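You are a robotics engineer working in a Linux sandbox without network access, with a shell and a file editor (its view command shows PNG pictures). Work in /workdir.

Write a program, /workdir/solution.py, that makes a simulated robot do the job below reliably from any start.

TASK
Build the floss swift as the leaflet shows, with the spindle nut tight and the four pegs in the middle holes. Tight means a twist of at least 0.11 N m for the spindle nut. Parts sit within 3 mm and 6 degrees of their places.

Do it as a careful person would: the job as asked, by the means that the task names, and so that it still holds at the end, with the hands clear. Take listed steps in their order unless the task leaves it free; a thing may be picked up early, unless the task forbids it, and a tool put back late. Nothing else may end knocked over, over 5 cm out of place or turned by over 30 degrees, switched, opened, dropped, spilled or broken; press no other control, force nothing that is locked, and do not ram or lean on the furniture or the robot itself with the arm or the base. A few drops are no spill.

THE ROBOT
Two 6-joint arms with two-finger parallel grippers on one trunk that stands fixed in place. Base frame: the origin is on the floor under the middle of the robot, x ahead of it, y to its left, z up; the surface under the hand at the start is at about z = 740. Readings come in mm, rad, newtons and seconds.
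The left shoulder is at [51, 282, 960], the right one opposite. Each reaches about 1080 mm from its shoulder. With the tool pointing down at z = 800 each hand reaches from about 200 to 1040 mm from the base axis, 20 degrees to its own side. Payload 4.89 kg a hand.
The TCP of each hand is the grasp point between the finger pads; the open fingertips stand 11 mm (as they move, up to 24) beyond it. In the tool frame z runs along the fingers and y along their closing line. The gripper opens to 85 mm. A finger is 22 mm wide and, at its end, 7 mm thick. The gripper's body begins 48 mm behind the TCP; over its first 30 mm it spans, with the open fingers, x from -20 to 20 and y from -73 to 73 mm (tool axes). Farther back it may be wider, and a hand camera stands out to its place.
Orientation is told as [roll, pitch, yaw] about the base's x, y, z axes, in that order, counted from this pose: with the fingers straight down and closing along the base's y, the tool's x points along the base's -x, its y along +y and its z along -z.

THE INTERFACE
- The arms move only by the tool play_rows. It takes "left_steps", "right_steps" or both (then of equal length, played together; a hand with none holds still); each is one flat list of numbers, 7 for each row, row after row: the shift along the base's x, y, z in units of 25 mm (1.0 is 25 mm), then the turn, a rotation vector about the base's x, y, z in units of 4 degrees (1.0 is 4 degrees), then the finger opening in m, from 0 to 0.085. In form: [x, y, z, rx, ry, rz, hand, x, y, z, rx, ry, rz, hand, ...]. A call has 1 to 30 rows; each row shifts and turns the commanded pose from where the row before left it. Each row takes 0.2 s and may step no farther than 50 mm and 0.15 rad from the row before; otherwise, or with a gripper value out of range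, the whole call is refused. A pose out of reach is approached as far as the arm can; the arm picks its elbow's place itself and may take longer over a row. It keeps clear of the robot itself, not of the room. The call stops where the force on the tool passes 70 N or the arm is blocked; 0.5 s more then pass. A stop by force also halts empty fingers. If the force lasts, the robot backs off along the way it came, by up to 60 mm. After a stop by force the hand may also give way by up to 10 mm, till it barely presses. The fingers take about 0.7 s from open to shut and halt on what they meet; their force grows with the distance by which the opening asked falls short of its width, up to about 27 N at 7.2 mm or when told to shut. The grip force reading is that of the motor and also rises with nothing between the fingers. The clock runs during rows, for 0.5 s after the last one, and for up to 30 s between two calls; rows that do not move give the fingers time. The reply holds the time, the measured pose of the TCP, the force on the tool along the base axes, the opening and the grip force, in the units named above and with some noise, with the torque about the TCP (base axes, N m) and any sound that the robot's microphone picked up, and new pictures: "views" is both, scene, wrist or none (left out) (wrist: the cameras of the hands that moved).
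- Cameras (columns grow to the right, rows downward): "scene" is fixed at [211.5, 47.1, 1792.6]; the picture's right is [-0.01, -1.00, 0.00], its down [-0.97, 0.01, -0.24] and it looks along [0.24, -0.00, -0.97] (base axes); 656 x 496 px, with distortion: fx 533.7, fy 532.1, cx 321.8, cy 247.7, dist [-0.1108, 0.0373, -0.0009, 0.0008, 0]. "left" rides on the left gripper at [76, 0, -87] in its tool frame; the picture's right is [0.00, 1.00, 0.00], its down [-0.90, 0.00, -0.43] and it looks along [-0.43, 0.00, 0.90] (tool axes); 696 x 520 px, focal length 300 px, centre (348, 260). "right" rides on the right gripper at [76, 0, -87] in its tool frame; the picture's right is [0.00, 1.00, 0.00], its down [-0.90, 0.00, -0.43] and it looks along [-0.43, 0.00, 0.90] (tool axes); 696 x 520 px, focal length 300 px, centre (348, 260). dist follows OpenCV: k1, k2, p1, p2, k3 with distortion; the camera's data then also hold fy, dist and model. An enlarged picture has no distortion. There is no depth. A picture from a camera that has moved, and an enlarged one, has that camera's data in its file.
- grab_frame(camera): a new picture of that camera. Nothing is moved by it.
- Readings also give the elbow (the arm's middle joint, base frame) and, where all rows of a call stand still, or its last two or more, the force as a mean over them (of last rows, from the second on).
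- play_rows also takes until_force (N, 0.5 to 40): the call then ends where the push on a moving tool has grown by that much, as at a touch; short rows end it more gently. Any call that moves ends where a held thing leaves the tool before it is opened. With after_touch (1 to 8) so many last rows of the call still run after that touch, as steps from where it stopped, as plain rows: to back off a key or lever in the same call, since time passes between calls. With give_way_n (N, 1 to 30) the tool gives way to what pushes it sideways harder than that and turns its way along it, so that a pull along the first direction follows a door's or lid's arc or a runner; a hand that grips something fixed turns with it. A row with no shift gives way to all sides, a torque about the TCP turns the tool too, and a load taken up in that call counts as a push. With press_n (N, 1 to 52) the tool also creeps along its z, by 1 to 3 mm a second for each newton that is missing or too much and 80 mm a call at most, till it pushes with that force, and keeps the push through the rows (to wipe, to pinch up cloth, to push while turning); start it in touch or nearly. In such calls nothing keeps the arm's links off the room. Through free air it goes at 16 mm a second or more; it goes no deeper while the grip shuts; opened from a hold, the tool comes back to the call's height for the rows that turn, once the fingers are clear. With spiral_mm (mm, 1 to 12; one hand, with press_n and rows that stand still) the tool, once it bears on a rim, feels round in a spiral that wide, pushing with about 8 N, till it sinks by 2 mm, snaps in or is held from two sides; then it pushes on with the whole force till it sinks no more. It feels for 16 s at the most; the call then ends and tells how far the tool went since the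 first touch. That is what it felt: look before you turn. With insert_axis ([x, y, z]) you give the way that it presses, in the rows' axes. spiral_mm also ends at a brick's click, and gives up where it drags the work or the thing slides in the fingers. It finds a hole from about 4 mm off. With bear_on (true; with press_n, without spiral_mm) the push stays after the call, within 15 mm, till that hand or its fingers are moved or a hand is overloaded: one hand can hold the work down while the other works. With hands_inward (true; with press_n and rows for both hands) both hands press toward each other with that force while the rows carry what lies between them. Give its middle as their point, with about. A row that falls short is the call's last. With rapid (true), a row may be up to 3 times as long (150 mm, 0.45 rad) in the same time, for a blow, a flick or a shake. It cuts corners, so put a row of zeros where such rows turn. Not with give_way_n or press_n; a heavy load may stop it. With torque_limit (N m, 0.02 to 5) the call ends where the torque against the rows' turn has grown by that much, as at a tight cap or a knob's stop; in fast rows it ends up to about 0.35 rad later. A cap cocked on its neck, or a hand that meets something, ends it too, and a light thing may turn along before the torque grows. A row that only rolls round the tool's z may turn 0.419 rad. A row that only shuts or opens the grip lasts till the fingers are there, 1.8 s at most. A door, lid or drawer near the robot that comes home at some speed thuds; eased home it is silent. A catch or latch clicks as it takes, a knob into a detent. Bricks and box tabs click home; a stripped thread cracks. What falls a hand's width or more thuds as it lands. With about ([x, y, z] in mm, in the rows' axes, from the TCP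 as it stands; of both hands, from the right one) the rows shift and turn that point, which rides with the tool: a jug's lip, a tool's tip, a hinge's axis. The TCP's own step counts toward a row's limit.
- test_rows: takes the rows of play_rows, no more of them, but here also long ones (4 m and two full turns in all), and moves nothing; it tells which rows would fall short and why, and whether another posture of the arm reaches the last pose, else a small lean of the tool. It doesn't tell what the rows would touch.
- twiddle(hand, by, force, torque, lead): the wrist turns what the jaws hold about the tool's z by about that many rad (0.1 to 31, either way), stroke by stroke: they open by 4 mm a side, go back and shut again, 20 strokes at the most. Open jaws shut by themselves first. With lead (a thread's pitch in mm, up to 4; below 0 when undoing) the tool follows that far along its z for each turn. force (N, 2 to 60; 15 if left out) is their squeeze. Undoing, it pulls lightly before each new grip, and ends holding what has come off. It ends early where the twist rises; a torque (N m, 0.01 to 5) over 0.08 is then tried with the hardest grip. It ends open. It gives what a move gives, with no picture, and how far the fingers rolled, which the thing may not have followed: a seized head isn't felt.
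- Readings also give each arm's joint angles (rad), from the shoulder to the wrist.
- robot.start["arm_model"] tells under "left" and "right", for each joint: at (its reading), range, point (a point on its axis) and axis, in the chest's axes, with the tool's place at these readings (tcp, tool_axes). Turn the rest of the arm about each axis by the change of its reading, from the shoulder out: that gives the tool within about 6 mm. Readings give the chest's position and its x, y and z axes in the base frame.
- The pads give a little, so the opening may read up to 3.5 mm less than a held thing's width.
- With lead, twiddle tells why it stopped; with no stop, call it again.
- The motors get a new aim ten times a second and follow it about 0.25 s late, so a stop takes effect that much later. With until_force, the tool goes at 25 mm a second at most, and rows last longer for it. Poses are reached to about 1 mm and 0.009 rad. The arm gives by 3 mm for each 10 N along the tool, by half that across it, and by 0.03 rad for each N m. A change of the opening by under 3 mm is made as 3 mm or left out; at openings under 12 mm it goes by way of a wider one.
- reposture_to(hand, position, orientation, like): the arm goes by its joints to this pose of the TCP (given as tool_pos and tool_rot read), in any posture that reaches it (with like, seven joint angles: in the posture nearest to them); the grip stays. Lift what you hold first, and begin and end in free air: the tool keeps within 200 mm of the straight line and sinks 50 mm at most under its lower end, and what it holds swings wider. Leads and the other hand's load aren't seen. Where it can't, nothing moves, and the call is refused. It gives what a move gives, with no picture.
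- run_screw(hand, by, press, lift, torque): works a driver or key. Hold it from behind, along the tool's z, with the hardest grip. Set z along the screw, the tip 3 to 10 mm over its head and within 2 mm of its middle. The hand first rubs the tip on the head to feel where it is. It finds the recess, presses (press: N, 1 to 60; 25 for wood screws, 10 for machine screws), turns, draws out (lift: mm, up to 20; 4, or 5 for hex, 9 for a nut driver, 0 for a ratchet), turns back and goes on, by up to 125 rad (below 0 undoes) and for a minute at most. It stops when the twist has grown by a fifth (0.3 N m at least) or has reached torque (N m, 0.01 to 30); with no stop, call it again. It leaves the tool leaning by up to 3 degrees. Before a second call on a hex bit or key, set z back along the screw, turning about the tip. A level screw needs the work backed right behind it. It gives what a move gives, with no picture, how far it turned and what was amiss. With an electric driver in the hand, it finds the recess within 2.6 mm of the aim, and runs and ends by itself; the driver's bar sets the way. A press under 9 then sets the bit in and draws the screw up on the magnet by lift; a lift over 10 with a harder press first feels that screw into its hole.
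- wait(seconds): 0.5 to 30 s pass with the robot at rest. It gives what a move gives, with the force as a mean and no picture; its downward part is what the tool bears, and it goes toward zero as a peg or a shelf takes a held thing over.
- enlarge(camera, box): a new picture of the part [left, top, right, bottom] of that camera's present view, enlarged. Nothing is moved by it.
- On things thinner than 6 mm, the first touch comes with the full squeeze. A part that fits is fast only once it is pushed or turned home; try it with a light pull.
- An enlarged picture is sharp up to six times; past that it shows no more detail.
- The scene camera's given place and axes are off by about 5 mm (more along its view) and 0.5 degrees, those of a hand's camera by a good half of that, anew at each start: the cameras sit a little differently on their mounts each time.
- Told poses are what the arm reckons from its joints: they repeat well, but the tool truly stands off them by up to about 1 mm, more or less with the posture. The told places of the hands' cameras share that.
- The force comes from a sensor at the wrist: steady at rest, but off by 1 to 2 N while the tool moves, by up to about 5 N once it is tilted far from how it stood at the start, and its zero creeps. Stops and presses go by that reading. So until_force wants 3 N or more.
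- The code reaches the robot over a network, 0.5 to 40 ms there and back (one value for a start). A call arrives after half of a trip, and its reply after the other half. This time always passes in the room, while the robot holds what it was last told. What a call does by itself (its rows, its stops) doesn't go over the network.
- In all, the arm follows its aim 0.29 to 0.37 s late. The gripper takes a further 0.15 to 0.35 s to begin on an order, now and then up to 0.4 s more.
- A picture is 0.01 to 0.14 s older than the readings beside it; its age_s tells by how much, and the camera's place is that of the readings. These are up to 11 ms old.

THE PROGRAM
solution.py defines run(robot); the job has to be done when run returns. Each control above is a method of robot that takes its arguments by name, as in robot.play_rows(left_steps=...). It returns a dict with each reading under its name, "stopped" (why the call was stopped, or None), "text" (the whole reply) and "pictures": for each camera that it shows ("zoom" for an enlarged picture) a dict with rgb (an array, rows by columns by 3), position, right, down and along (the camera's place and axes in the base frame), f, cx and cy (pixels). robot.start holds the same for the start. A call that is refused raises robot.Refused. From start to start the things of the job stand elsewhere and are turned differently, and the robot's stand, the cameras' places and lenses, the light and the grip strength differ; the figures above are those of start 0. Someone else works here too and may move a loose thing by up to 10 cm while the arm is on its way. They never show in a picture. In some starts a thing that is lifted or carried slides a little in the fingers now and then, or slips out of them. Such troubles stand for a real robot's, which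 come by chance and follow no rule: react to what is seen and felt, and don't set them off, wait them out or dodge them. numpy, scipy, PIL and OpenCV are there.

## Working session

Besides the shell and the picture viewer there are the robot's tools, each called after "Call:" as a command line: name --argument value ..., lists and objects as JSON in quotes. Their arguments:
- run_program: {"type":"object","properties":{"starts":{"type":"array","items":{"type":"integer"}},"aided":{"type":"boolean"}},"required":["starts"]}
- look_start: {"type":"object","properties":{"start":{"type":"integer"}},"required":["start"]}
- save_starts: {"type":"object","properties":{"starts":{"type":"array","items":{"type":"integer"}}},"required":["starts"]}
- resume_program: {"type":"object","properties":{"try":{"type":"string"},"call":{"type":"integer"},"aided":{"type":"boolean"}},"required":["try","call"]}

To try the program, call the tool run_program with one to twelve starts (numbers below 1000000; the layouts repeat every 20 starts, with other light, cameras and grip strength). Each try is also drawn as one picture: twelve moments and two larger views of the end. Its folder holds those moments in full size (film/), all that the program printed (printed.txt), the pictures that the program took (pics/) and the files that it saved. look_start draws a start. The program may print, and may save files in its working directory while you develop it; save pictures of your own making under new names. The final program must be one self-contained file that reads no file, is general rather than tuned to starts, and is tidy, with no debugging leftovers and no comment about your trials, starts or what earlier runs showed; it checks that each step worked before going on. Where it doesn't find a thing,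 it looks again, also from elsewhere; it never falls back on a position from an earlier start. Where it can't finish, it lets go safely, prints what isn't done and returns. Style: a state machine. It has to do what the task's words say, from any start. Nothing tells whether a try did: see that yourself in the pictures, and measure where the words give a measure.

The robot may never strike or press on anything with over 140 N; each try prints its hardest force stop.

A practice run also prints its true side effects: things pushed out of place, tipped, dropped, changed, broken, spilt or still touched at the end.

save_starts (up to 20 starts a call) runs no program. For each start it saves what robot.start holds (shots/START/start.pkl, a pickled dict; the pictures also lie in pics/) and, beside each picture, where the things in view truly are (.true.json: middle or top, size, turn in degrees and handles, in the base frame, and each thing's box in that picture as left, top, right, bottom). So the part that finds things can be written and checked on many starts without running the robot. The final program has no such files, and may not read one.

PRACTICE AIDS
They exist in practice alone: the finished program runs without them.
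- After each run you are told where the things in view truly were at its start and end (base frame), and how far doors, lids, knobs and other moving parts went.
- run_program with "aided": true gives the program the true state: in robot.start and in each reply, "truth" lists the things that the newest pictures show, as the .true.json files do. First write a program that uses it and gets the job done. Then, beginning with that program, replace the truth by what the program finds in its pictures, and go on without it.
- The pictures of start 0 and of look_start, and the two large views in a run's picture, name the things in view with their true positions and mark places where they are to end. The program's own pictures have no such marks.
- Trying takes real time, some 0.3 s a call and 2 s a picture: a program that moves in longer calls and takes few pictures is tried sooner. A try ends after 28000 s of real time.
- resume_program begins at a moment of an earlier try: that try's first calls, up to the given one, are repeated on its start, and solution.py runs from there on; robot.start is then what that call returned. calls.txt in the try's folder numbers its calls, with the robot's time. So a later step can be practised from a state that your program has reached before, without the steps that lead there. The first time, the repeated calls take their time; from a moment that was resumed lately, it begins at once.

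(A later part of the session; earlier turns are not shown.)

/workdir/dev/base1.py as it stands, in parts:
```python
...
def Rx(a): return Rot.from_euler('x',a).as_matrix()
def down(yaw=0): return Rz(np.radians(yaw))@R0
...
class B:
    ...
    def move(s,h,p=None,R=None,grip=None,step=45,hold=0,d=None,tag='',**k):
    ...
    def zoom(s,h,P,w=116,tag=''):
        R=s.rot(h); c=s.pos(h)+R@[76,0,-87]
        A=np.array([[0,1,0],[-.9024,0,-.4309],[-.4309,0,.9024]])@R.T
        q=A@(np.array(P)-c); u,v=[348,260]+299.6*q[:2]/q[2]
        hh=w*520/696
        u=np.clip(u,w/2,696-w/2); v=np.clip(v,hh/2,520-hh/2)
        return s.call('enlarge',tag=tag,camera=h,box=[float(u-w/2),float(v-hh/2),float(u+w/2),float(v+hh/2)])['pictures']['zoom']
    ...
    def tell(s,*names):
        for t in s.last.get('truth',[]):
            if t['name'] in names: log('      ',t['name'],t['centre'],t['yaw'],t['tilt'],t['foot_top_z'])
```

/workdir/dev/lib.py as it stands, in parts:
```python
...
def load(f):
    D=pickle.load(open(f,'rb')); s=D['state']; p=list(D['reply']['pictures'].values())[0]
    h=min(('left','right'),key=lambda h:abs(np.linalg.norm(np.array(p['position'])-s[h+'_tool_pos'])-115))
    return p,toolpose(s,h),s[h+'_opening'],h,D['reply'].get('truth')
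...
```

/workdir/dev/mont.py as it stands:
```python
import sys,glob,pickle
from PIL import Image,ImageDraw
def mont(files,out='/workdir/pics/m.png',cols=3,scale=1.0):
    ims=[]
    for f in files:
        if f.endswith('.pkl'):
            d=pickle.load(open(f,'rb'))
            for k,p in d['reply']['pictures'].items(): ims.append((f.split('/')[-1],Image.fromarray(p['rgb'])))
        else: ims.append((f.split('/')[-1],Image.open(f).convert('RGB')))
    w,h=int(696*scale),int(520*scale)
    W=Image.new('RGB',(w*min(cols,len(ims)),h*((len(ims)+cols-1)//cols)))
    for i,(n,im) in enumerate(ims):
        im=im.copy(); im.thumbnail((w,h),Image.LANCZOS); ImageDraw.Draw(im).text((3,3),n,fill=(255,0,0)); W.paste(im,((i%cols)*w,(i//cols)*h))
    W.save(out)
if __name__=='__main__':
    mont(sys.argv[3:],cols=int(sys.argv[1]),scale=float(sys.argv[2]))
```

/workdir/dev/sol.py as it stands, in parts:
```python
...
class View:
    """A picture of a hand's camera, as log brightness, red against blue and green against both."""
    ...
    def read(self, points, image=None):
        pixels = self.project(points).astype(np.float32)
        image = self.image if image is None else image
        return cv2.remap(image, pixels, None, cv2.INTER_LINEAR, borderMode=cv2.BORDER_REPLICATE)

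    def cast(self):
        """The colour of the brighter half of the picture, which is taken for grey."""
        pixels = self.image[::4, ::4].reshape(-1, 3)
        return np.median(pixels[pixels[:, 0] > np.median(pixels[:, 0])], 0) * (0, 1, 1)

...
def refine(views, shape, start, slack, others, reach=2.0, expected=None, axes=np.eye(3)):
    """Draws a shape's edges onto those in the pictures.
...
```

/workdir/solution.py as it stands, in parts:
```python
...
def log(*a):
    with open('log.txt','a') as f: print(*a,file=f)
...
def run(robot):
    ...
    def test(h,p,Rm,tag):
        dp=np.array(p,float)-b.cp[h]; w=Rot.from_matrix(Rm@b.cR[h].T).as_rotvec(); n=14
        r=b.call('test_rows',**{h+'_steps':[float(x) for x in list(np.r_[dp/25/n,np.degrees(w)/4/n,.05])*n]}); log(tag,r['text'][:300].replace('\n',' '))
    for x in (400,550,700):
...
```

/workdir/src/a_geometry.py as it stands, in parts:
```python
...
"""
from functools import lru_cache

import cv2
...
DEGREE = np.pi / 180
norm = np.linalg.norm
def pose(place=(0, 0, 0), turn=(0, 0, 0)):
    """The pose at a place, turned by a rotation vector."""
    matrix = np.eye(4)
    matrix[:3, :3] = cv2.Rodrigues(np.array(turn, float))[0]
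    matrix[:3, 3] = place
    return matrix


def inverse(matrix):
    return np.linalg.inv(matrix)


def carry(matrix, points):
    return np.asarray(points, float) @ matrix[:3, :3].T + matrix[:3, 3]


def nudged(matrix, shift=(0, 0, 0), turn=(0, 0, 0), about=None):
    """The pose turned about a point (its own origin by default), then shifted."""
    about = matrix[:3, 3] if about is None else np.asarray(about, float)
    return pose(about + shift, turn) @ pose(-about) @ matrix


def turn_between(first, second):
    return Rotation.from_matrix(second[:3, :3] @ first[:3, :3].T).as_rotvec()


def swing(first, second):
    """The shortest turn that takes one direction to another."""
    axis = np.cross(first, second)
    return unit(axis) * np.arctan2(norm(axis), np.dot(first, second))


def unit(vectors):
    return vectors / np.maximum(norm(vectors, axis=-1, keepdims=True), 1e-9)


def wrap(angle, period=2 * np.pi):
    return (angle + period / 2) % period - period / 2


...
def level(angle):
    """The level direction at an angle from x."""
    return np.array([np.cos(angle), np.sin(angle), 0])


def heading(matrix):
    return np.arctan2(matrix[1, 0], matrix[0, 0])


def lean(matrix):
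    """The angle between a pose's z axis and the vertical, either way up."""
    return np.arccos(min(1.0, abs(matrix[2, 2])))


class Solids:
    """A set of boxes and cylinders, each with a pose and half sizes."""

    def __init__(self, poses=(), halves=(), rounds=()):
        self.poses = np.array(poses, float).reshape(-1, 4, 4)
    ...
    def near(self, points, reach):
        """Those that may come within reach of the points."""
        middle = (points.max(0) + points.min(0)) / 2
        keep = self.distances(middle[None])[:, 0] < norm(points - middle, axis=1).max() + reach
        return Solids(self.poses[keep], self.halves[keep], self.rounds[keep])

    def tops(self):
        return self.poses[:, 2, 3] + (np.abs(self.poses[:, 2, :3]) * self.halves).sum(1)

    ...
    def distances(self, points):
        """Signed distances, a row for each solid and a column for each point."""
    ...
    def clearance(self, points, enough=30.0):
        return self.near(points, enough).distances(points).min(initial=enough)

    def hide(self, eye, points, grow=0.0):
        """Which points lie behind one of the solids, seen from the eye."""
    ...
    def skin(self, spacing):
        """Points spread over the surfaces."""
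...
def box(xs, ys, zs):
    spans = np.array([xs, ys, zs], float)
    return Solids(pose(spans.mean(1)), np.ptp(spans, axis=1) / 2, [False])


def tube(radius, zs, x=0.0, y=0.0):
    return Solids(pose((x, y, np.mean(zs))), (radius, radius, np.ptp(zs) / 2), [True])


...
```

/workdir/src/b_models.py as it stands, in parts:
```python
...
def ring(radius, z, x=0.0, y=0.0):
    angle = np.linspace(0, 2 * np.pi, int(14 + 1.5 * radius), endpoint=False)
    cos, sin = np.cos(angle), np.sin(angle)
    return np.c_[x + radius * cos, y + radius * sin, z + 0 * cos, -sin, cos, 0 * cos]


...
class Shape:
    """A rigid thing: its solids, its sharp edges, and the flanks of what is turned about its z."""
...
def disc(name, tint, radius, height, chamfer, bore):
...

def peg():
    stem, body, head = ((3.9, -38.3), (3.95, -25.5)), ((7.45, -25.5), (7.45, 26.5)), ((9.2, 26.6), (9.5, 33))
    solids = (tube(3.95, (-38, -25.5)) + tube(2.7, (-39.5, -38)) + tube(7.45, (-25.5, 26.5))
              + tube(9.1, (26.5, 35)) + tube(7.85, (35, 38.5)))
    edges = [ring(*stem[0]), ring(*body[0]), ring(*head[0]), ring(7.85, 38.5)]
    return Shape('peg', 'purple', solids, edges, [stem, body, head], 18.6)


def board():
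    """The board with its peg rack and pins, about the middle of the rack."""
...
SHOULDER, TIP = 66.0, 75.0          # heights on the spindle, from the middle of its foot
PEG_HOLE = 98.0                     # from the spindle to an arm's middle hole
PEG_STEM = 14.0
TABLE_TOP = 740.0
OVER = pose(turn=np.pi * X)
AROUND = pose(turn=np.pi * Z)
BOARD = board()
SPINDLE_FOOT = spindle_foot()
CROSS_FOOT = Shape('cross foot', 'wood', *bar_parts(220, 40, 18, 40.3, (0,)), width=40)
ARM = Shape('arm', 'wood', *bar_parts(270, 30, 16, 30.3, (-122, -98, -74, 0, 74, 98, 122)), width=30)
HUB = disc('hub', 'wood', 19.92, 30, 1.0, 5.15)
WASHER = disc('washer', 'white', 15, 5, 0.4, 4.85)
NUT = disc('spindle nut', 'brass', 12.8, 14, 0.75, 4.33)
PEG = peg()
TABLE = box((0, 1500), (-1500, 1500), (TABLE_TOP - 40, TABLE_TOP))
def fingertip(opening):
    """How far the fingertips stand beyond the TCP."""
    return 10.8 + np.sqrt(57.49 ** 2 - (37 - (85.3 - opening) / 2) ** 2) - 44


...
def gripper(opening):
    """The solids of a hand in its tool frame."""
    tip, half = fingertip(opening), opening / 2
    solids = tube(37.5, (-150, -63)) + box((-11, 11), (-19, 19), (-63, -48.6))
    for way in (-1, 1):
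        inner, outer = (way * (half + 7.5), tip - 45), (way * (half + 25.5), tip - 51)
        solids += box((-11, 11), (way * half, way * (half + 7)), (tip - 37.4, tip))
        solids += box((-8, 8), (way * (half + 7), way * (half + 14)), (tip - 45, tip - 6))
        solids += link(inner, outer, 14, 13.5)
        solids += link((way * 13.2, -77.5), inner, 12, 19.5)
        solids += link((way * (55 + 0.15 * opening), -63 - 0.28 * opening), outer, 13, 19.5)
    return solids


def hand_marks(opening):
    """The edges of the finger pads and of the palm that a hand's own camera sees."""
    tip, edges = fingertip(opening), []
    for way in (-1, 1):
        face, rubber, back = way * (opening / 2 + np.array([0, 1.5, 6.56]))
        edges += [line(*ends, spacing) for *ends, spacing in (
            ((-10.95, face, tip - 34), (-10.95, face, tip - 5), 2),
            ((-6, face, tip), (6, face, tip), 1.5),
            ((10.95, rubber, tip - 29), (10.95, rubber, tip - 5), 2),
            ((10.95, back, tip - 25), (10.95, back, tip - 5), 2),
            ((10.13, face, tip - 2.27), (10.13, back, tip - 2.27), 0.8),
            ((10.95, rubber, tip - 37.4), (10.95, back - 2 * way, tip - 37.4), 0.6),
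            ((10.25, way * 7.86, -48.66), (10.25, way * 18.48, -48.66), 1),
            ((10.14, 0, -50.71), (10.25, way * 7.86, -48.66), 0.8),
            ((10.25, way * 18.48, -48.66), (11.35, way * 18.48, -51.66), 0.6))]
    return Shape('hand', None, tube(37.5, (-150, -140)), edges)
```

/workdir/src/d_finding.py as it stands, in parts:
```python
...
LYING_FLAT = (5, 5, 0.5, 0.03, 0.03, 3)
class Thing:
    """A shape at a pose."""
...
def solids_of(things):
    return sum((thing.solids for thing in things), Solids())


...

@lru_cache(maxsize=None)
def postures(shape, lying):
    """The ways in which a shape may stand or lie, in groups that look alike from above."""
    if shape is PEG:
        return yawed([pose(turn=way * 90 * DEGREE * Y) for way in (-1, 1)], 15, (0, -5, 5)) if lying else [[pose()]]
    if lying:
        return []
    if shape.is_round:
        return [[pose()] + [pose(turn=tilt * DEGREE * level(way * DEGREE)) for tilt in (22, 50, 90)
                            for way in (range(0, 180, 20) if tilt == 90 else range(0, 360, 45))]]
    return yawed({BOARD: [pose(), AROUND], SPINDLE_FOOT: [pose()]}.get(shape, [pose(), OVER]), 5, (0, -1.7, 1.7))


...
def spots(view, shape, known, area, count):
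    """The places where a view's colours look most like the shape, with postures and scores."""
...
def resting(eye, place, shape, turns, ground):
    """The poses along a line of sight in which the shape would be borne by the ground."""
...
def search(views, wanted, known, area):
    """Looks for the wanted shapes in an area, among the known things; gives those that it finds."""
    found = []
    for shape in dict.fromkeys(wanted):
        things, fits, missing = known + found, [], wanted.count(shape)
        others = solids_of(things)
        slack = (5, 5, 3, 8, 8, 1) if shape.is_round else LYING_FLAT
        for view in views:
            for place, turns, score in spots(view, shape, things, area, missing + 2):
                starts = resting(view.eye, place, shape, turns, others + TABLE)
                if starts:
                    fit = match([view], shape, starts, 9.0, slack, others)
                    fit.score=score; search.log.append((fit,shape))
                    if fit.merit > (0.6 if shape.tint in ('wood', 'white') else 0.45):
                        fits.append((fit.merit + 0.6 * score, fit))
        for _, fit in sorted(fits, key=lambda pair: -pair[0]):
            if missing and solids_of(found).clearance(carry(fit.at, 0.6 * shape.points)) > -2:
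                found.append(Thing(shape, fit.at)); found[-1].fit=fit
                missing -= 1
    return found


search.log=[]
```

Call:
run_program --starts '[0]' --aided true

```text
start 0: the program ran to its end; ended at 45 s after 37 calls; force stops 2, the hardest at 79 N; side effects: none; picture: runs/016_start0/film.png
truly, at the start (base frame, mm): cross foot middle [495.0, 295.0, 758.0], turned 0.0 degrees; wooden hub middle [538.0, -267.0, 764.0], turned -32.0 degrees; nylon washer middle [490.0, -175.0, 760.0], turned -90.0 degrees; nylon washer middle [570.0, -175.0, 760.0], turned -90.0 degrees; swift arm middle [503.0, 365.0, 757.0], turned 0.0 degrees; swift arm middle [503.0, 430.0, 757.0], turned 0.0 degrees; swift peg middle [405.0, -95.0, 790.0], turned -90.0 degrees; swift peg middle [465.0, -95.0, 790.0], turned -90.0 degrees; swift peg middle [525.0, -95.0, 790.0], turned -90.0 degrees; swift peg middle [585.0, -95.0, 790.0], turned -90.0 degrees; spindle nut middle [391.0, -141.0, 756.0], turned -129.0 degrees; teal t-shirt middle [915.0, -456.0, 768.0], its own corners (two of the hem, then the upper outer ends) [[852.0, -438.0, 742.0], [881.0, -525.0, 742.0], [911.0, -552.0, 741.0], [871.0, -374.0, 741.0]], the middle of its top edge [1015.0, -477.0, 742.0], 20% lying open; spindle foot middle [500.0, 100.0, 791.0], turned -90.0 degrees; floss swift board middle [495.0, 100.0, 752.0], turned -90.0 degrees; swift leaflet middle [819.0, 166.0, 873.0], turned -85.0 degrees; folded teal t-shirt middle [540.0, -625.0, 771.0], turned -89.0 degrees
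truly, at the end (base frame, mm): cross foot middle [496.0, 272.0, 758.0], turned 0.0 degrees; wooden hub middle [540.0, -267.0, 764.0], turned -31.0 degrees; nylon washer middle [490.0, -175.0, 760.0], turned -90.0 degrees; nylon washer middle [571.0, -175.0, 760.0], turned -90.0 degrees; swift arm middle [503.0, 365.0, 757.0], turned 0.0 degrees; swift arm middle [502.0, 429.0, 757.0], turned -1.0 degrees; swift peg middle [895.0, -323.0, 749.0], turned 95.0 degrees; swift peg middle [465.0, -95.0, 790.0], turned -90.0 degrees; swift peg middle [525.0, -95.0, 790.0], turned -90.0 degrees; swift peg middle [585.0, -95.0, 790.0], turned -90.0 degrees; spindle nut middle [390.0, -140.0, 756.0], turned -129.0 degrees; spindle foot middle [499.0, 100.0, 791.0], turned -90.0 degrees; floss swift board middle [495.0, 100.0, 752.0], turned -90.0 degrees; folded teal t-shirt middle [540.0, -625.0, 771.0], turned -89.0 degrees; folded teal t-shirt middle [550.0, -621.0, 750.0], turned -91.0 degrees; swift leaflet middle [819.0, 166.0, 873.0], turned -85.0 degrees
```

```bash
cd /workdir; cut -c1-260 runs/016_start0/log.txt | sed -n '4,8p;12,60p'; python dev/mont.py 2 0.7 runs/016_start0/pics/*zoom.png
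```

```text
4  6.1 [395.0, -136.6, 800.6] [0.096, -0.049, 0.011] F [-3.5, 1.3, 48.1] T [2.04, -0.52, 0.15] o 50.0 11.8 
5 close 7.2 [396.6, -137.1, 801.6] [0.116, -0.057, 0.007] F [0.9, -0.6, -0.6] T [0.06, 0.13, 0.03] o 0.0 0.0 stopped in row 1 (right hand): the force on the tool passed its limit at 79 N (the readings are from after the stop); the commanded pose is now the mea
6  8.9 [391.0, -140.0, 902.6] [0.099, -0.051, 0.01] F [0.2, -0.8, 0.0] T [0.1, 0.03, -0.01] o 0.0 19.7  heard: thud, thud stops so far: 1, the hardest at 79 N
7  12.4 [499.9, 200.9, 1000.1] [-0.004, -0.003, -1.567] F [-0.3, -0.1, 0.3] T [0.0, -0.02, 0.0] o 85.3 0.0  stops so far: 1, the hardest at 79 N
8  15.4 [500.1, 1.1, 963.0] [-0.019, 0.007, 1.573] F [-0.7, -0.5, 0.1] T [0.05, -0.12, -0.01] o 0.0 19.1  stops so far: 1, the hardest at 79 N
12  24.5 [449.6, -198.9, 903.0] [-0.012, 0.003, 0.003] F [0.3, 0.1, -0.1] T [-0.01, 0.05, -0.01] o 0.0 19.8  stops so far: 1, the hardest at 79 N
13  26.0 [390.5, -139.7, 853.0] [-0.018, 0.005, 0.003] F [-0.6, 0.0, -0.4] T [0.0, -0.1, 0.0] o 0.0 19.4  stops so far: 1, the hardest at 79 N
14  27.6 [391.3, -139.4, 787.0] [-0.016, 0.005, 0.003] F [-0.8, -0.4, 2.4] T [0.02, -0.04, 0.01] o 0.0 19.7 stopped in row 4 (right hand): the force on the tool passed its limit at 70 N (the readings are from after the stop); the commanded pose is now the meas
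15  29.1 [391.3, -139.4, 786.8] [-0.016, 0.005, 0.003] F [-0.4, 0.0, 0.6] T [-0.01, -0.06, -0.02] o 44.6 0.0  stops so far: 2, the hardest at 79 N
16  30.5 [390.5, -141.3, 950.0] [-0.014, 0.003, 0.004] F [-0.8, -0.1, 0.3] T [0.01, -0.12, -0.02] o 44.6 0.1  stops so far: 2, the hardest at 79 N
17  32.6 [448.8, -400.4, 999.3] [-0.012, 0.005, 0.003] F [0.1, 0.2, 0.6] T [-0.03, 0.02, -0.01] o 44.6 0.1  stops so far: 2, the hardest at 79 N
18  35.7 [495.6, 295.5, 900.3] [-0.003, 0.0, 0.007] F [-0.4, -0.1, 0.3] T [0.0, -0.06, 0.01] o 0.0 19.4  stops so far: 2, the hardest at 79 N
19  37.1 [520.3, 295.3, 795.3] [-0.005, 0.0, 0.005] F [0.0, 0.0, 0.2] T [-0.02, 0.02, 0.01] o 0.0 19.6  stops so far: 2, the hardest at 79 N
       cross foot [495.0, 295.0, 758.0] 0.0 180 [749.0, 767.0]
21 touch 39.0 [520.3, 295.3, 790.5] [-0.003, 0.0, 0.007] F [0.3, -0.2, 0.9] T [0.01, 0.01, 0.01] o 0.0 20.3 stopped in row 7 (left hand): the force on the tool changed by as much as was asked; the commanded pose now lies on the row's line, as far along as the 
22 press 40.3 [520.3, 295.3, 790.5] [-0.003, 0.0, 0.007] F [-0.5, -0.1, 3.5] T [0.03, 0.0, 0.02] o 0.0 19.8  stops so far: 2, the hardest at 79 N
23 drag 42.8 [520.4, 271.5, 790.4] [-0.001, -0.002, 0.007] F [0.3, 2.8, 5.2] T [0.02, 0.03, -0.02] o 0.0 16.9  stops so far: 2, the hardest at 79 N
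       cross foot [496.0, 273.0, 758.0] 0.0 180 [749.0, 767.0]
25  44.5 [519.7, 295.1, 1000.3] [-0.005, -0.002, 0.007] F [-0.2, 0.3, -0.1] T [-0.04, -0.02, -0.01] o 0.0 19.8  stops so far: 2, the hardest at 79 N
L side 400 every row is in reach
L side yaw0 400 every row is in reach
R side 400 every row is in reach
R side yaw0 400 every row is in reach
L side 550 every row is in reach
L side yaw0 550 every row is in reach
R side 550 every row is in reach
R side yaw0 550 every row is in reach
L side 700 every row is in reach
L side yaw0 700 every row is in reach
R side 700 every row is in reach
R side yaw0 700 every row is in reach
```

View /workdir/pics/m.png

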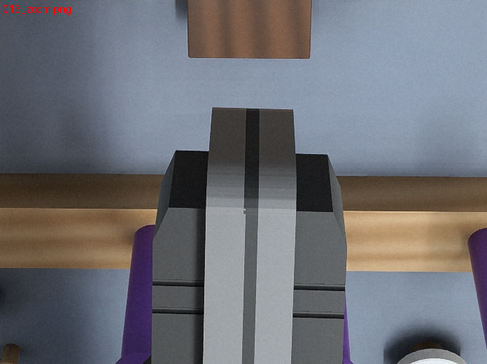

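```bash
cd /workdir; cat > dev/e12.py <<'E'
def run(robot):
    b=B(robot); L,R='left','right'
    b.move(L,[500,300,1050],down(0))
    b.move(R,[600,-150,1000]); b.move(R,[391,-141,880],down(90),grip=45,hold=2); b.move(R,[391,-141,810],step=20)
    b.move(R,[391,-141,749+4+23.6],step=4,until_force=5); b.move(R,grip=0,tag='close'); b.move(R,[391,-141,900],step=20)
    b.move(L,[500,200,1000],down(-90),hold=2)
    b.move(R,[500,0,960],down(90),step=25); b.move(R,[500,125,965],Rx(np.radians(75))@down(90),step=15,hold=3)
    b.zoom(L,[500,142,960],116,'under'); b.tell('spindle nut')
    b.move(R,[500,125,965],Rx(np.radians(45))@down(90),step=15,hold=3)
    b.zoom(L,[500,137,953],116,'side'); b.tell('spindle nut')
E
cat dev/base1.py dev/e12.py > solution.py
```

```text
(no output)
```

Call:
run_program --starts '[0]' --aided true

```text
start 0: the program ran to its end; ended at 25 s after 13 calls; force stops 0; side effects: swift nut is still touched; picture: runs/017_start0/film.png
truly, at the start (base frame, mm): cross foot middle [495.0, 295.0, 758.0], turned 0.0 degrees; wooden hub middle [538.0, -267.0, 764.0], turned -32.0 degrees; nylon washer middle [490.0, -175.0, 760.0], turned -90.0 degrees; nylon washer middle [570.0, -175.0, 760.0], turned -90.0 degrees; swift arm middle [503.0, 365.0, 757.0], turned 0.0 degrees; swift arm middle [503.0, 430.0, 757.0], turned 0.0 degrees; swift peg middle [405.0, -95.0, 790.0], turned -90.0 degrees; swift peg middle [465.0, -95.0, 790.0], turned -90.0 degrees; swift peg middle [525.0, -95.0, 790.0], turned -90.0 degrees; swift peg middle [585.0, -95.0, 790.0], turned -90.0 degrees; spindle nut middle [391.0, -141.0, 756.0], turned -129.0 degrees; teal t-shirt middle [915.0, -456.0, 768.0], its own corners (two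 of the hem, then the upper outer ends) [[852.0, -438.0, 742.0], [881.0, -525.0, 742.0], [911.0, -552.0, 741.0], [871.0, -374.0, 741.0]], the middle of its top edge [1015.0, -477.0, 742.0], 20% lying open; spindle foot middle [500.0, 100.0, 791.0], turned -90.0 degrees; floss swift board middle [495.0, 100.0, 752.0], turned -90.0 degrees; swift leaflet middle [819.0, 166.0, 873.0], turned -85.0 degrees; folded teal t-shirt middle [540.0, -625.0, 771.0], turned -89.0 degrees
truly, at the end (base frame, mm): cross foot middle [495.0, 295.0, 758.0], turned 0.0 degrees; wooden hub middle [538.0, -267.0, 764.0], turned -32.0 degrees; nylon washer middle [490.0, -175.0, 760.0], turned -90.0 degrees; nylon washer middle [570.0, -175.0, 760.0], turned -90.0 degrees; swift arm middle [503.0, 365.0, 757.0], turned 0.0 degrees; swift arm middle [503.0, 430.0, 757.0], turned 0.0 degrees; swift peg middle [405.0, -95.0, 790.0], turned -90.0 degrees; swift peg middle [465.0, -95.0, 790.0], turned -90.0 degrees; swift peg middle [525.0, -95.0, 790.0], turned -90.0 degrees; swift peg middle [585.0, -95.0, 790.0], turned -90.0 degrees; spindle nut middle [500.0, 139.0, 950.0], turned -135.0 degrees; spindle foot middle [500.0, 100.0, 791.0], turned -90.0 degrees; floss swift board middle [495.0, 100.0, 752.0], turned -90.0 degrees; swift leaflet middle [819.0, 166.0, 873.0], turned -85.0 degrees
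```

```bash
cd /workdir; python dev/mont.py 2 0.8 runs/017_start0/pics/*zoom.png; cat dev/e7.py dev/e8.py | cut -c1-220 | head -70
```

```text
def run(robot):
    b=B(robot); L,h='left','right'
    S=np.array([500,99.2])
    N=('spindle nut','spindle foot')
    def roll(by,n,lead=1,hold=0,dz=0,**k):
        row=[0,0,(dz-lead*by/(2*np.pi))/25/n,0,0,-np.degrees(by)/4/n,b.grip[h]]
        r=b.call('play_rows',right_steps=[float(x) for x in row*n+[0,0,0,0,0,0,b.grip[h]]*hold],**k); b.show(h,'roll %.2f'%by); return r
    b.grip[h]=0
    b.move(h,d=[0,0,1.2])
    b.move(h,grip=36,tag='open')
    roll(-4.8,12,lead=0)
    b.move(h,grip=0,tag='close')
    b.move(h,d=[0,0,-3.5],hold=2,tag='push')
    roll(2.0,6,hold=2,torque_limit=0.15); b.pic(h); b.tell(*N)
    for i in range(14):
        r=roll(0.2,2,hold=2); 
        if i%2==1: b.pic(h); b.tell(*N)
def run(robot):
    b=B(robot); L,h='left','right'
    N=('spindle nut','spindle foot')
    def roll(by,n,lead=1,hold=0,dz=0,**k):
        row=[0,0,(dz-lead*by/(2*np.pi))/25/n,0,0,-np.degrees(by)/4/n,b.grip[h]]
        r=b.call('play_rows',right_steps=[float(x) for x in row*n+[0,0,0,0,0,0,b.grip[h]]*hold],**k); b.show(h,'roll %.2f'%by); return r
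    b.grip[h]=0
    b.move(h,d=[0,0,1.2])
    b.move(h,grip=36,tag='open')
    roll(-4.0,10,lead=0)
    b.move(h,grip=0,tag='close')
    b.move(h,d=[0,0,-8],hold=2,tag='push')
    roll(1.4,4,hold=1); b.pic(h); b.tell(*N)
    for i in range(22):
        r=roll(0.07,1,hold=1); 
        if i%2==1: b.pic(h); b.tell(*N)
```

View /workdir/pics/m.png

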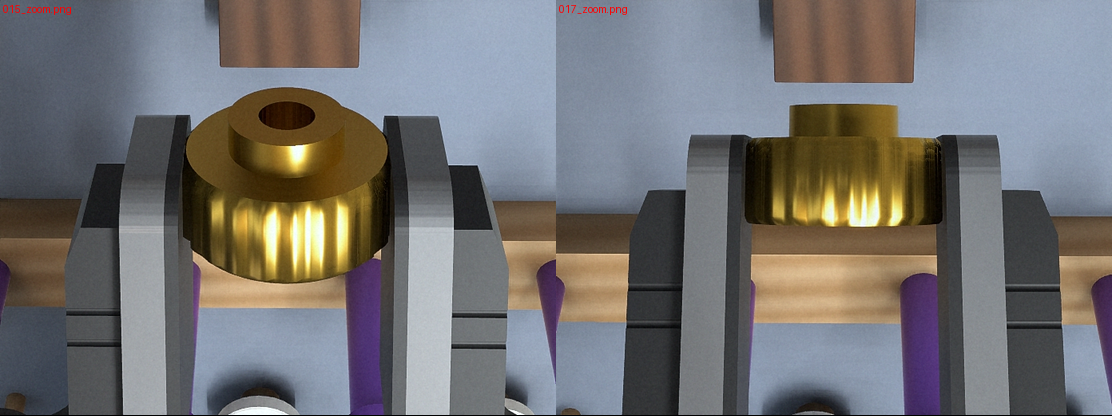

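```bash
cd /workdir; python - <<'E'
import pickle,glob
s=pickle.load(open(sorted(glob.glob('shots/*/start.pkl'))[0],'rb'))
for h in('left','right'):
    m=s['arm_model'][h]; print(m.keys() if isinstance(m,dict) else type(m)); 
    for j in (m['joints'] if 'joints' in m else m): print(j)
E
cut -c1-200 runs/008_start0/log.txt | grep -v '^ *\(left_\|right_\|chest\|time\)' | sed -n '1,12p;44,75p'; cut -c1-170 runs/010_start0/log.txt | sed -n '4,40p'
```

```text
dict_keys(['at', 'range', 'point', 'axis', 'slides', 'tcp', 'tool_axes'])
at
range
point
axis
slides
tcp
tool_axes
dict_keys(['at', 'range', 'point', 'axis', 'slides', 'tcp', 'tool_axes'])
at
range
point
axis
slides
tcp
tool_axes
4.35 times; it has an f, cx and cy of its own
1 roll 2.00 128.8 [500.0, 99.6, 857.1] [0.002, -0.004, -1.995] F [-0.2, 0.3, 0.6] T [-0.06, -0.06, 0.0] o 25.2 27.1 
    j7 2.667
       spindle nut [500.0, 99.0, 837.0] 30.0 0 [830.0, 844.0]
       spindle foot [500.0, 99.0, 791.0] -90.0 0 [749.0, 833.0]
3 open 130.1 [499.1, 99.7, 857.3] [0.002, -0.004, -1.995] F [-0.4, -0.3, 0.5] T [0.03, -0.07, -0.01] o 36.4 0.0 
4 roll -4.80 133.1 [499.5, 99.1, 856.9] [0.004, -0.004, 2.805] F [0.3, -0.5, -0.3] T [0.05, 0.03, 0.0] o 36.4 0.0 
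    j7 -2.135
5 close 134.4 [499.6, 99.2, 857.1] [0.004, -0.004, 2.805] F [0.6, 0.2, -0.1] T [0.05, 0.02, 0.0] o 25.6 27.0 
6 roll 4.80 137.5 [499.6, 99.1, 856.3] [0.004, -0.003, -2.004] F [-0.5, -0.4, 1.6] T [0.07, -0.03, 0.0] o 25.6 27.0 
    j7 2.676
       spindle nut [500.0, 99.0, 836.0] 114.0 0 [829.0, 843.0]
       spindle nut [500.0, 99.0, 833.0] 93.0 0 [826.0, 840.0]
       spindle foot [500.0, 99.0, 791.0] -90.0 0 [749.0, 833.0]
28 open 174.2 [499.6, 99.3, 850.9] [0.002, -0.002, -2.004] F [0.7, 0.0, 0.1] T [0.0, 0.09, -0.02] o 36.0 0.1 
29 roll -4.80 177.3 [499.5, 99.5, 851.1] [0.004, -0.004, 2.798] F [0.3, 0.1, 0.1] T [-0.02, 0.04, -0.01] o 36.0 0.0 
    j7 -2.128
30 close 178.8 [499.5, 99.5, 851.2] [0.004, -0.004, 2.798] F [0.5, -0.4, 0.1] T [0.01, 0.07, 0.0] o 25.6 26.7 
31 roll 4.80 182.0 [499.5, 99.2, 850.4] [0.003, -0.004, -2.004] F [-1.1, 0.2, 3.2] T [-0.11, -0.07, 0.03] o 25.6 26.8 
    j7 2.674
       spindle nut [500.0, 99.0, 832.0] 178.0 0 [825.0, 839.0]
       spindle foot [500.0, 99.0, 791.0] -91.0 0 [749.0, 833.0]
33 open 183.3 [499.7, 99.2, 849.3] [0.003, -0.004, -2.004] F [0.7, -0.2, 0.4] T [0.02, 0.08, 0.0] o 36.0 0.2 
34 roll -4.80 186.4 [499.5, 99.3, 849.6] [0.002, -0.002, 2.799] F [0.5, -0.5, 0.4] T [0.09, 0.09, -0.01] o 36.0 0.0 
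    j7 -2.129
35 close 187.7 [499.5, 99.3, 849.7] [0.002, -0.002, 2.801] F [0.8, -1.1, 0.5] T [0.16, 0.08, 0.0] o 25.2 26.9 
36 push 188.9 [499.5, 99.3, 849.7] [0.002, -0.002, 2.801] F [0.0, -1.6, 4.6] T [0.1, 0.12, 0.0] o 25.2 25.9 
37 roll 0.40 190.6 [499.6, 99.4, 849.6] [0.002, -0.002, 2.401] F [0.7, -1.0, 4.8] T [0.02, 0.18, 0.02] o 25.2 26.5 
    j7 -1.733
38 roll 0.40 192.3 [499.7, 99.5, 849.6] [0.002, -0.002, 2.001] F [0.9, -1.4, 4.6] T [0.07, 0.18, 0.02] o 25.2 26.7 
    j7 -1.33
       spindle nut [500.0, 99.0, 832.0] 132.0 0 [825.0, 839.0]
       spindle foot [500.0, 99.0, 791.0] -91.0 0 [749.0, 833.0]
40 roll 0.40 194.0 [499.8, 99.5, 849.5] [0.002, -0.003, 1.604] F [0.1, -1.1, 5.1] T [0.05, 0.04, 0.02] o 25.2 26.8 
    j7 -0.935
41 roll 0.40 195.7 [499.9, 99.5, 849.4] [0.002, -0.004, 1.203] F [0.0, -0.3, 4.6] T [-0.06, 0.01, 0.01] o 25.2 26.8 
    j7 -0.534
       spindle nut [500.0, 99.0, 832.0] 86.0 0 [825.0, 839.0]
       spindle foot [500.0, 99.0, 791.0] -91.0 0 [749.0, 833.0]
43 roll 0.40 197.4 [500.0, 99.4, 849.4] [0.002, -0.003, 0.804] F [0.2, -0.6, 4.3] T [-0.01, 0.06, 0.02] o 25.2 26.6 
    j7 -0.134
44 roll 0.40 199.0 [500.1, 99.3, 849.3] [0.002, -0.004, 0.401] F [0.6, -0.4, 4.3] T [-0.03, 0.11, 0.03] o 25.2 26.8 
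    j7 0.269
       spindle nut [500.0, 99.0, 832.0] 40.0 0 [825.0, 839.0]
4 close 215.3 [499.1, 99.2, 848.8] [0.004, -0.004, 2.003] F [-0.3, -0.8, 0.2] T [0.1, -0.04, -0.01] o 25.2 26.4 
5 push 216.6 [499.7, 99.6, 847.6] [0.0, -0.003, 2.002] F [-2.7, -2.8, 14.9] T [0.0, 0.05, -0.03] o 25.2 26.6 
6 roll 1.40 218.2 [499.9, 99.5, 846.9] [0.0, -0.005, 0.602] F [-2.4, -2.5, 14.3] T [-0.13, 0.19, 0.04] o 25.2 26.4 
       spindle nut [500.0, 99.0, 831.0] -177.0 0 [824.0, 838.0]
       spindle foot [500.0, 99.0, 791.0] -91.0 0 [749.0, 833.0]
8 roll 0.07 219.3 [500.0, 99.5, 846.9] [0.0, -0.005, 0.532] F [-2.7, -3.0, 15.0] T [-0.03, 0.12, 0.02] o 25.2 26.7 
9 roll 0.07 220.4 [500.0, 99.6, 846.9] [0.0, -0.007, 0.462] F [-3.0, -2.8, 14.7] T [-0.1, 0.12, 0.01] o 25.2 26.6 
       spindle nut [500.0, 99.0, 831.0] 175.0 0 [824.0, 838.0]
       spindle foot [500.0, 99.0, 791.0] -91.0 0 [749.0, 833.0]
11 roll 0.07 221.5 [500.3, 99.6, 846.9] [0.002, -0.001, 0.392] F [-2.2, -3.3, 15.1] T [-0.03, 0.01, 0.04] o 25.2 27.0 
12 roll 0.07 222.6 [500.2, 99.6, 846.9] [0.002, -0.004, 0.327] F [-2.4, -3.9, 15.1] T [0.05, 0.0, 0.08] o 25.2 26.6 
       spindle nut [500.0, 99.0, 831.0] 167.0 0 [824.0, 838.0]
       spindle foot [500.0, 99.0, 791.0] -91.0 0 [749.0, 833.0]
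14 roll 0.07 223.7 [500.0, 99.6, 846.8] [0.0, -0.007, 0.253] F [-0.2, -3.0, 14.1] T [-0.03, 0.14, 0.09] o 25.2 26.9 
15 roll 0.07 224.7 [500.3, 99.6, 846.9] [0.002, -0.002, 0.183] F [-2.1, -2.9, 14.7] T [-0.06, 0.02, 0.11] o 25.2 26.6 
       spindle nut [500.0, 99.0, 831.0] 159.0 0 [824.0, 838.0]
       spindle foot [500.0, 99.0, 791.0] -91.0 0 [749.0, 833.0]
17 roll 0.07 226.0 [500.2, 99.7, 846.8] [0.002, -0.003, 0.119] F [-2.4, -3.5, 15.0] T [0.01, 0.06, 0.16] o 25.2 26.5 
18 roll 0.07 227.1 [500.0, 99.7, 846.8] [0.002, -0.007, 0.051] F [-1.3, -2.2, 14.0] T [-0.12, 0.04, 0.18] o 25.2 27.1 
       spindle nut [500.0, 99.0, 831.0] 151.0 0 [824.0, 838.0]
       spindle foot [500.0, 99.0, 791.0] -91.0 0 [749.0, 833.0]
20 roll 0.07 228.2 [500.1, 99.7, 846.8] [0.002, -0.009, -0.021] F [-0.4, -2.7, 14.4] T [-0.05, 0.11, 0.19] o 25.2 27.0 
21 roll 0.07 229.3 [500.1, 99.7, 846.7] [0.002, -0.005, -0.089] F [-0.3, -2.7, 15.2] T [-0.04, -0.01, 0.2] o 25.2 26.9 
       spindle nut [500.0, 100.0, 831.0] 144.0 0 [824.0, 838.0]
       spindle foot [500.0, 100.0, 791.0] -91.0 0 [749.0, 833.0]
23 roll 0.07 230.4 [500.7, 99.4, 846.6] [0.002, -0.003, -0.162] F [1.1, -3.1, 12.8] T [0.01, 0.1, 0.27] o 25.2 27.0 
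24 roll 0.07 231.4 [501.2, 99.2, 846.6] [0.003, -0.009, -0.227] F [1.9, -2.7, 12.4] T [-0.03, 0.11, 0.28] o 25.2 27.1 
       spindle nut [500.0, 100.0, 831.0] 143.0 0 [824.0, 838.0]
       spindle foot [500.0, 100.0, 791.0] -91.0 0 [749.0, 833.0]
26 roll 0.07 232.5 [501.4, 99.1, 846.6] [0.002, -0.002, -0.299] F [1.7, -2.7, 12.1] T [-0.07, 0.07, 0.23] o 25.2 26.6 
27 roll 0.07 233.6 [501.2, 98.9, 846.6] [0.005, -0.007, -0.372] F [2.9, -2.9, 12.1] T [0.0, 0.07, 0.19] o 25.2 27.0 
       spindle nut [499.0, 100.0, 831.0] 142.0 0 [824.0, 838.0]
       spindle foot [499.0, 100.0, 791.0] -91.0 0 [749.0, 833.0]
29 roll 0.07 234.7 [500.7, 99.1, 846.6] [0.005, -0.004, -0.436] F [2.1, -1.7, 12.0] T [-0.06, 0.07, 0.25] o 25.2 26.5 
30 roll 0.07 235.8 [500.9, 99.1, 846.5] [0.006, -0.002, -0.509] F [0.9, -3.6, 11.7] T [0.12, 0.09, 0.32] o 25.2 27.0 
       spindle nut [499.0, 100.0, 831.0] 142.0 0 [824.0, 838.0]
       spindle foot [499.0, 100.0, 791.0] -92.0 0 [749.0, 833.0]
```

```bash
cd /workdir; python - <<'E'
import pickle,glob,numpy as np
s=pickle.load(open(sorted(glob.glob('shots/*/start.pkl'))[0],'rb'))
for h in('left','right'):
    m=s['arm_model'][h]; print(h,s[h+'_tool_pos'],s[h+'_tool_rot'],m['at'],m['range']); print(np.round(m['point']).tolist(), np.round(m['axis'],2).tolist())
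print(s.keys())
E
grep -h "stopped in" runs/0*/log.txt | sed 's/.*stopped in row [0-9]* //' | cut -c1-330 | sed 's/[0-9.-]\+/N/g' | sort | uniq -c | sort -rn | head -8
```

```text
left [497.7, 258.0, 1098.3] [-0.002, 0.0, 0.002] [0.06231, -0.10071, 0.0, 1.77989, 1.67953, 1.5694, 0.0637] [[-2.96706, 2.96706], [-1.65806, 1.95477], [0.0, 0.0], [0.03491, 2.86234], [-1.15192, 4.76475], [-2.96706, 2.96706], [-3.05433, 3.05433]]
[[60.0, 420.0, 0.0], [51.0, 282.0, 0.0], [51.0, 282.0, 0.0], [17.0, 416.0, 423.0], [406.0, 391.0, 380.0], [398.0, 265.0, 380.0], [498.0, 258.0, 280.0]] [[0.0, 0.0, -1.0], [0.06, 1.0, 0.0], [0.0, 0.0, 0.0], [0.06, 1.0, 0.0], [-0.06, -1.0, 0.0], [1.0, -0.06, 0.0], [-0.0, 0.0, 1.0]]
right [691.2, -290.2, 992.4] [0.0, 0.0, 0.0] [-0.00681, 0.37856, 0.0, 1.5043, 1.88304, 1.57062, -0.00663] [[-2.96706, 2.96706], [-1.65806, 1.95477], [0.0, 0.0], [0.03491, 2.86234], [-1.15192, 4.76475], [-2.96706, 2.96706], [-3.05433, 3.05433]]
[[60.0, -420.0, 0.0], [61.0, -282.0, 0.0], [61.0, -282.0, 0.0], [217.0, -414.0, 395.0], [590.0, -417.0, 275.0], [591.0, -290.0, 275.0], [691.0, -290.0, 175.0]] [[0.0, 0.0, 1.0], [0.01, 1.0, 0.0], [0.0, 0.0, 0.0], [0.01, 1.0, 0.0], [-0.01, -1.0, 0.0], [-1.0, 0.01, -0.0], [0.0, 0.0, -1.0]]
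dict_keys(['stopped', 'text', 'time_s', 'left_tool_pos', 'left_tool_rot', 'left_wrist_force', 'left_wrist_torque', 'left_opening', 'left_grip_force', 'left_joint angles', 'left_elbow', 'right_tool_pos', 'right_tool_rot', 'right_wrist_force', 'right_wrist_torque', 'right_opening', 'right_grip_force', 'right_joint angles', 'right_elbow', 'chest position', 'chest axes', 'pictures', 'arm_model'])
     16 (right hand): the force on the tool changed by as much as was asked; the commanded pose now lies on the row's line, as far along as the tool got
     15 (left hand): the force on the tool changed by as much as was asked; the commanded pose now lies on the row's line, as far along as the tool got
      3 (right hand): the force on the tool passed its limit at N N (the readings are from after the stop); the commanded pose is now the measured one stops so far: N, the hardest at N N
      1 (right hand): the torque grew by the amount asked; the commanded pose is now the measured one
      1 (right hand): the held thing left the tool; the commanded pose is now the measured one heard: thud
      1 (right hand): the held thing left the tool; the commanded pose is now the measured one
      1 (left hand): the force on the tool changed by as much as was asked; the commanded pose now lies on the row's line, as far along as the tool got stops so far: N, the hardest at N N
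```

```bash
cd /workdir; python - <<'E'
s=open('src/b_models.py').read()
s=s.replace("NUT = disc('spindle nut', 'brass', 12.8, 14, 0.75, 4.33)","NUT = nut()")
s=s.replace('''def peg():''','''def nut():
    """A knurled head on a collar."""
    head, collar = ((12.8, -3), (12.8, 6)), ((7, -7), (7, -3))
    solids = tube(12.7, (-3, 6.2)) + tube(12.05, (-3, 7)) + tube(7, (-7, -3))
    edges = [ring(12.05, 7), ring(4.33, 7), ring(12.7, -3), ring(7, -7), ring(3.45, -7)]
    return Shape('spindle nut', 'brass', solids, edges, [head, collar], 25.4)


def peg():''')
s=s.replace("""        solids += box((-11, 11), (way * half, way * (half + 7)), (tip - 37.4, tip))
""","""        solids += box((-11, 11), (way * half, way * (half + 7)), (tip - 37.4, tip - 2))
        solids += box((-9, 9), (way * half, way * (half + 7)), (tip - 2, tip))
""").replace("(tip - 45, tip - 6))","(tip - 45, tip - 6.5))")
s=s.replace('''def hand_marks(opening):''','''@lru_cache(maxsize=None)
def hand_points(opening):
    """Points on a hand, on its camera and on its wrist, in the tool frame."""
    behind = box((30, 105), (-26, 26), (-122, -72)) + tube(50, (-300, -150))
    points = np.r_[gripper(opening).skin(7.0), behind.skin(16.0)]
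    return points[(gripper(opening) + behind).distances(points).min(0) > -1]


def hand_marks(opening):''')
open('src/b_models.py','w').write(s)

s=open('src/a_geometry.py').read()
s=s.replace("from functools import lru_cache\n","from collections import Counter, namedtuple\nfrom functools import lru_cache\n")
s=s.replace('''def turn_between(''','''def raised(matrix, height):
    return nudged(matrix, height * Z)


def turn_between(''')
s=s.replace('''    return np.arccos(min(1.0, abs(matrix[2, 2])))
''','''    return np.arccos(min(1.0, abs(matrix[2, 2])))


def levelled(matrix):
    """The pose with its z axis made vertical, the way up that it is."""
    return nudged(matrix, turn=swing(matrix[:3, 2], np.copysign(Z, matrix[2, 2])))
''')
open('src/a_geometry.py','w').write(s)

s=open('src/d_finding.py').read()
s=s.replace("""        return [[pose()] + [pose(turn=tilt * DEGREE * level(way * DEGREE)) for tilt in (22, 50, 90)
                            for way in (range(0, 180, 20) if tilt == 90 else range(0, 360, 45))]]
""","""        tilted = [pose(turn=tilt * DEGREE * level(way * DEGREE))
                  for tilt, step in ((22, 45), (50, 30), (90, 20)) for way in range(0, 360, step)]
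        return [[pose()] + tilted + [OVER] * (shape is NUT)]
""")
s=s.replace("""                    fit.score=score; search.log.append((fit,shape))
""","").replace("; found[-1].fit=fit","").replace("search.log=[]\n","")
open('src/d_finding.py','w').write(s)

open('src/e_hand.py','w').write('''# ------------------------------------------------------------------------------------- hands

DOWN = pose(turn=np.pi * Y)
WIDE_OPEN = 85.0
ROLL_LIMIT = 2.75                   # of the last joint, to either side
BRISK, CARRYING, CREEPING = 45.0, 18.0, 3.0         # mm a row
TOUCH = 4.0                         # N


class Setback(Exception):
    """Something did not go as it should."""


def attitude(place, yaw, pitch=0.0):
    """A tool pose with the fingers down; a positive pitch raises the camera's side."""
    return pose(place, yaw * Z) @ DOWN @ pose(turn=pitch * Y)


def yaw_of(tool):
    return heading(levelled(tool) @ DOWN)


class Hand:
    """One arm with its gripper and camera. load is what it holds, posed in the tool frame."""

    def __init__(self, robot, name):
        self.robot, self.name, self.side = robot, name, 1 if name == 'left' else -1
        self.mount, self.cast, self.load = CAMERA_MOUNT, np.zeros(3), None
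        self.note(robot.start)
        self.aim, self.grip = self.tool, WIDE_OPEN

    def note(self, reply):
        place, angles, self.opening, self.force, self.torque = (
            reply[f'{self.name}_{key}']
            for key in ('tool_pos', 'tool_rot', 'opening', 'wrist_force', 'wrist_torque'))
        self.tool = pose(place, Rotation.from_euler('xyz', angles).as_rotvec()) @ DOWN

    @property
    def held(self):
        """The load where it now is."""
        return Thing(self.load.shape, self.tool @ self.load.at)

    def bearing(self, place):
        """The way in which the arm stretches out to a place."""
        x, y = place[0] - 60, place[1] - self.side * 420
        return np.arctan2(y, x) + self.side * np.arcsin(132 / max(np.hypot(x, y), 140))

    def roll(self, tool):
        return wrap(yaw_of(tool) - self.bearing(tool[:3, 3]))

    def wrist(self, tool):
        """The middle of the joint at the end of the forearm."""
        across = level(self.bearing(tool[:3, 3]) + np.pi / 2)
        return carry(tool, -242 * Z) + 100 * unit(np.cross(across, tool[:3, 2]))

    def path(self, first, last, pace, spin=0.14):
        """Poses along a straight line, with the wrist rolling the way that its joint allows."""
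        rolls = np.array([self.roll(first), self.roll(last)])
        tilts = np.array([swing(-Z, tool[:3, 2]) for tool in (first, last)])
        places = np.array([first[:3, 3], last[:3, 3]])
        yaws = rolls + [self.bearing(place) for place in places]
        turn = abs(yaws[1] - yaws[0]) * 1.03 + norm(tilts[1] - tilts[0])
        count = int(max(norm(places[1] - places[0]) / pace, turn / spin)) + 1
        shares = [np.array([1 - share, share]) for share in np.arange(1, count + 1) / count]
        return [pose(share @ places, share @ tilts) @ attitude((0, 0, 0), share @ yaws) for share in shares]

    def rows(self, poses):
        rows = [[*(last[:3, 3] - first[:3, 3]) / 25, *turn_between(first, last) / (4 * DEGREE), self.grip / 1000]
                for first, last in zip([self.aim] + poses, poses)]
        return {f'{self.name}_steps': np.round(rows, 6).ravel().tolist()}

    def reaches(self, tool):
        poses = self.path(self.aim, tool, 80.0, 0.4)
        return 'every row is in reach' in self.robot.test_rows(**self.rows(poses))['text']

    def play(self, poses, **limits):
        """Goes through the poses; gives False if one of the limits ended that early."""
        for first in range(0, len(poses), 30):
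            part = poses[first:first + 30]
            reply = self.robot.play_rows(**self.rows(part), **limits)
            self.note(reply)
            if not reply['stopped']:
                self.aim = part[-1]
                continue
            if 'measured one' in reply['text']:
                self.aim = self.tool
            else:
                start, way = self.aim[:3, 3], unit(part[-1][:3, 3] - self.aim[:3, 3])
                self.aim = nudged(self.aim, way * (way @ (self.tool[:3, 3] - start)))
            if 'asked' not in reply['stopped']:
                raise Setback(reply['stopped'])
            return False
        return True

    def move(self, *goals, pace=None):
        """Goes from goal to goal through free air, and comes to rest."""
        poses = [self.aim]
        for goal in goals:
            if not np.allclose(goal, poses[-1], atol=1e-3):
                poses += self.path(poses[-1], goal, pace or (CARRYING if self.load else BRISK)) + [goal]
        self.play(poses[1:] + poses[-1:])

    def feel(self, goal, force=TOUCH):
        """Creeps toward a goal until something is touched; gives how far above it that was."""
        self.play(self.path(self.aim, goal, CREEPING), until_force=force)
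        return self.tool[2, 3] - goal[2, 3]

    def set_fingers(self, opening):
        self.grip = min(opening, WIDE_OPEN)
        self.play([self.aim])

    def let_go(self, opening):
        self.load = None
        self.set_fingers(opening)

    def look(self, points=None):
        """A new view, enlarged round the given points."""
        if points is None:
            picture = self.robot.grab_frame(camera=self.name)['pictures'][self.name]
        else:
            picture = self.enlarge(points)
        return View(picture, self.tool, self.mount, self.opening, self.cast)

    def enlarge(self, points):
        whole = self.robot.start['pictures'][self.name]
        size = np.array(whole['rgb'].shape[1::-1])
        local = carry(inverse(self.tool @ self.mount), points)
        pixels = whole['f'] * local[:, :2] / np.maximum(local[:, 2:], 1) + (whole['cx'], whole['cy'])
        pixels = np.clip(pixels, 0, size)
        half = size / 2 * np.clip(((np.ptp(pixels, axis=0) + 40) / size).max(), 1 / 6, 0.98)
        middle = np.clip((pixels.min(0) + pixels.max(0)) / 2, half, size - half)
        corners = np.r_[middle - half, middle + half].round(2).tolist()
        return self.robot.enlarge(camera=self.name, box=corners)['pictures']['zoom']

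    def calibrate(self):
        """Learns the camera's place and colour cast; gives whether the fingers were made out."""
        marks = np.concatenate(hand_marks(self.opening).edges)[:, :3]
        fit = calibrate(self.enlarge(carry(self.tool, marks)), self.opening)
        if fit.quality > 0.8:
            self.mount = fit.at
        self.cast = self.cast + self.look().cast()
        return fit.quality > 0.8


''')

open('src/f_planning.py','w').write('''# ---------------------------------------------------------------------------------- planning

Choice = namedtuple('Choice', 'cost tool opening width')
AMPLE = 5.0                         # mm of room that are as good as any more
YAWS = np.arange(-180, 180, 15) * DEGREE


def room_for(hand, choice, obstacles, thing=Solids()):
    """The room that a hand has at a choice's pose and on its way straight down to it."""
    opened, shut = (carry(choice.tool, hand_points(round(gap))) for gap in (choice.opening, choice.width))
    if (abs(hand.roll(choice.tool)) > ROLL_LIMIT or obstacles.clearance(hand.wrist(choice.tool)[None], 70) < 70
            or obstacles.clearance(shut, 1.0) < 0.5):
        return 0.0
    around = (obstacles + thing).near(opened, 45)
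    if around.clearance(opened, 1.0) < 0.5:
        return 0.0
    return min(around.clearance(opened + rise * Z, AMPLE) for rise in (AMPLE, 15, 28, 45))


def best_choice(hand, choices, obstacles, thing=Solids()):
    """The cheapest choice that leaves the hand room, if there is one."""
    best, worth = None, -np.inf
    for choice in sorted(choices, key=lambda choice: choice.cost):
        if AMPLE - choice.cost <= worth:
            break
        room = room_for(hand, choice, obstacles, thing)
        if room > 1 and room - choice.cost > worth and hand.reaches(choice.tool):
            best, worth = choice, room - choice.cost
    return best


def awkwardness(tool):
    """Grows as the camera turns away from the robot and as the tool leans."""
    return abs(yaw_of(tool)) / 2 + lean(tool)


def bar_holds(bar, distances):
    """Ways to take a bar across its width, with the camera over its middle."""
    up = np.sign(bar.at[2, 2])
    for rank, distance in enumerate(distances):
        for way in (-1, 1):
            turn = np.diag([-way, way * up, -up, 1])
            depths = bar.shape.height / 2 - np.array([2.5, 6.5, 9.5])
            yield 3 * rank, bar.at @ pose(way * distance * X) @ turn, bar.shape.width, depths


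def round_holds(thing):
    """Ways to take a round thing across its axis, leaning the hand toward the top of it."""
    shape, axis = thing.shape, thing.at[:3, 2]
    is_level = lean(thing.at) < 8 * DEGREE
    middle, width, depths = {HUB: (0, HUB.width, (7, 2)), WASHER: (0, WASHER.width, (3.5, 1.7)),
                             NUT: (2, NUT.width, (5.5, 3.5, 1))}.get(shape, (30, PEG.width, (14,)))
    if shape is PEG and lean(thing.at) > 30 * DEGREE:
        middle, width, depths = 6, 14.9, (5, 3, 1.5)
    for yaw in YAWS if is_level else np.arctan2(axis[1], axis[0]) + np.array([0, np.pi]):
        tilt = np.arctan2(-axis @ level(yaw), axis[2])
        aligned = 0 if is_level else np.clip(-wrap(tilt, np.pi), -30 * DEGREE, 50 * DEGREE)
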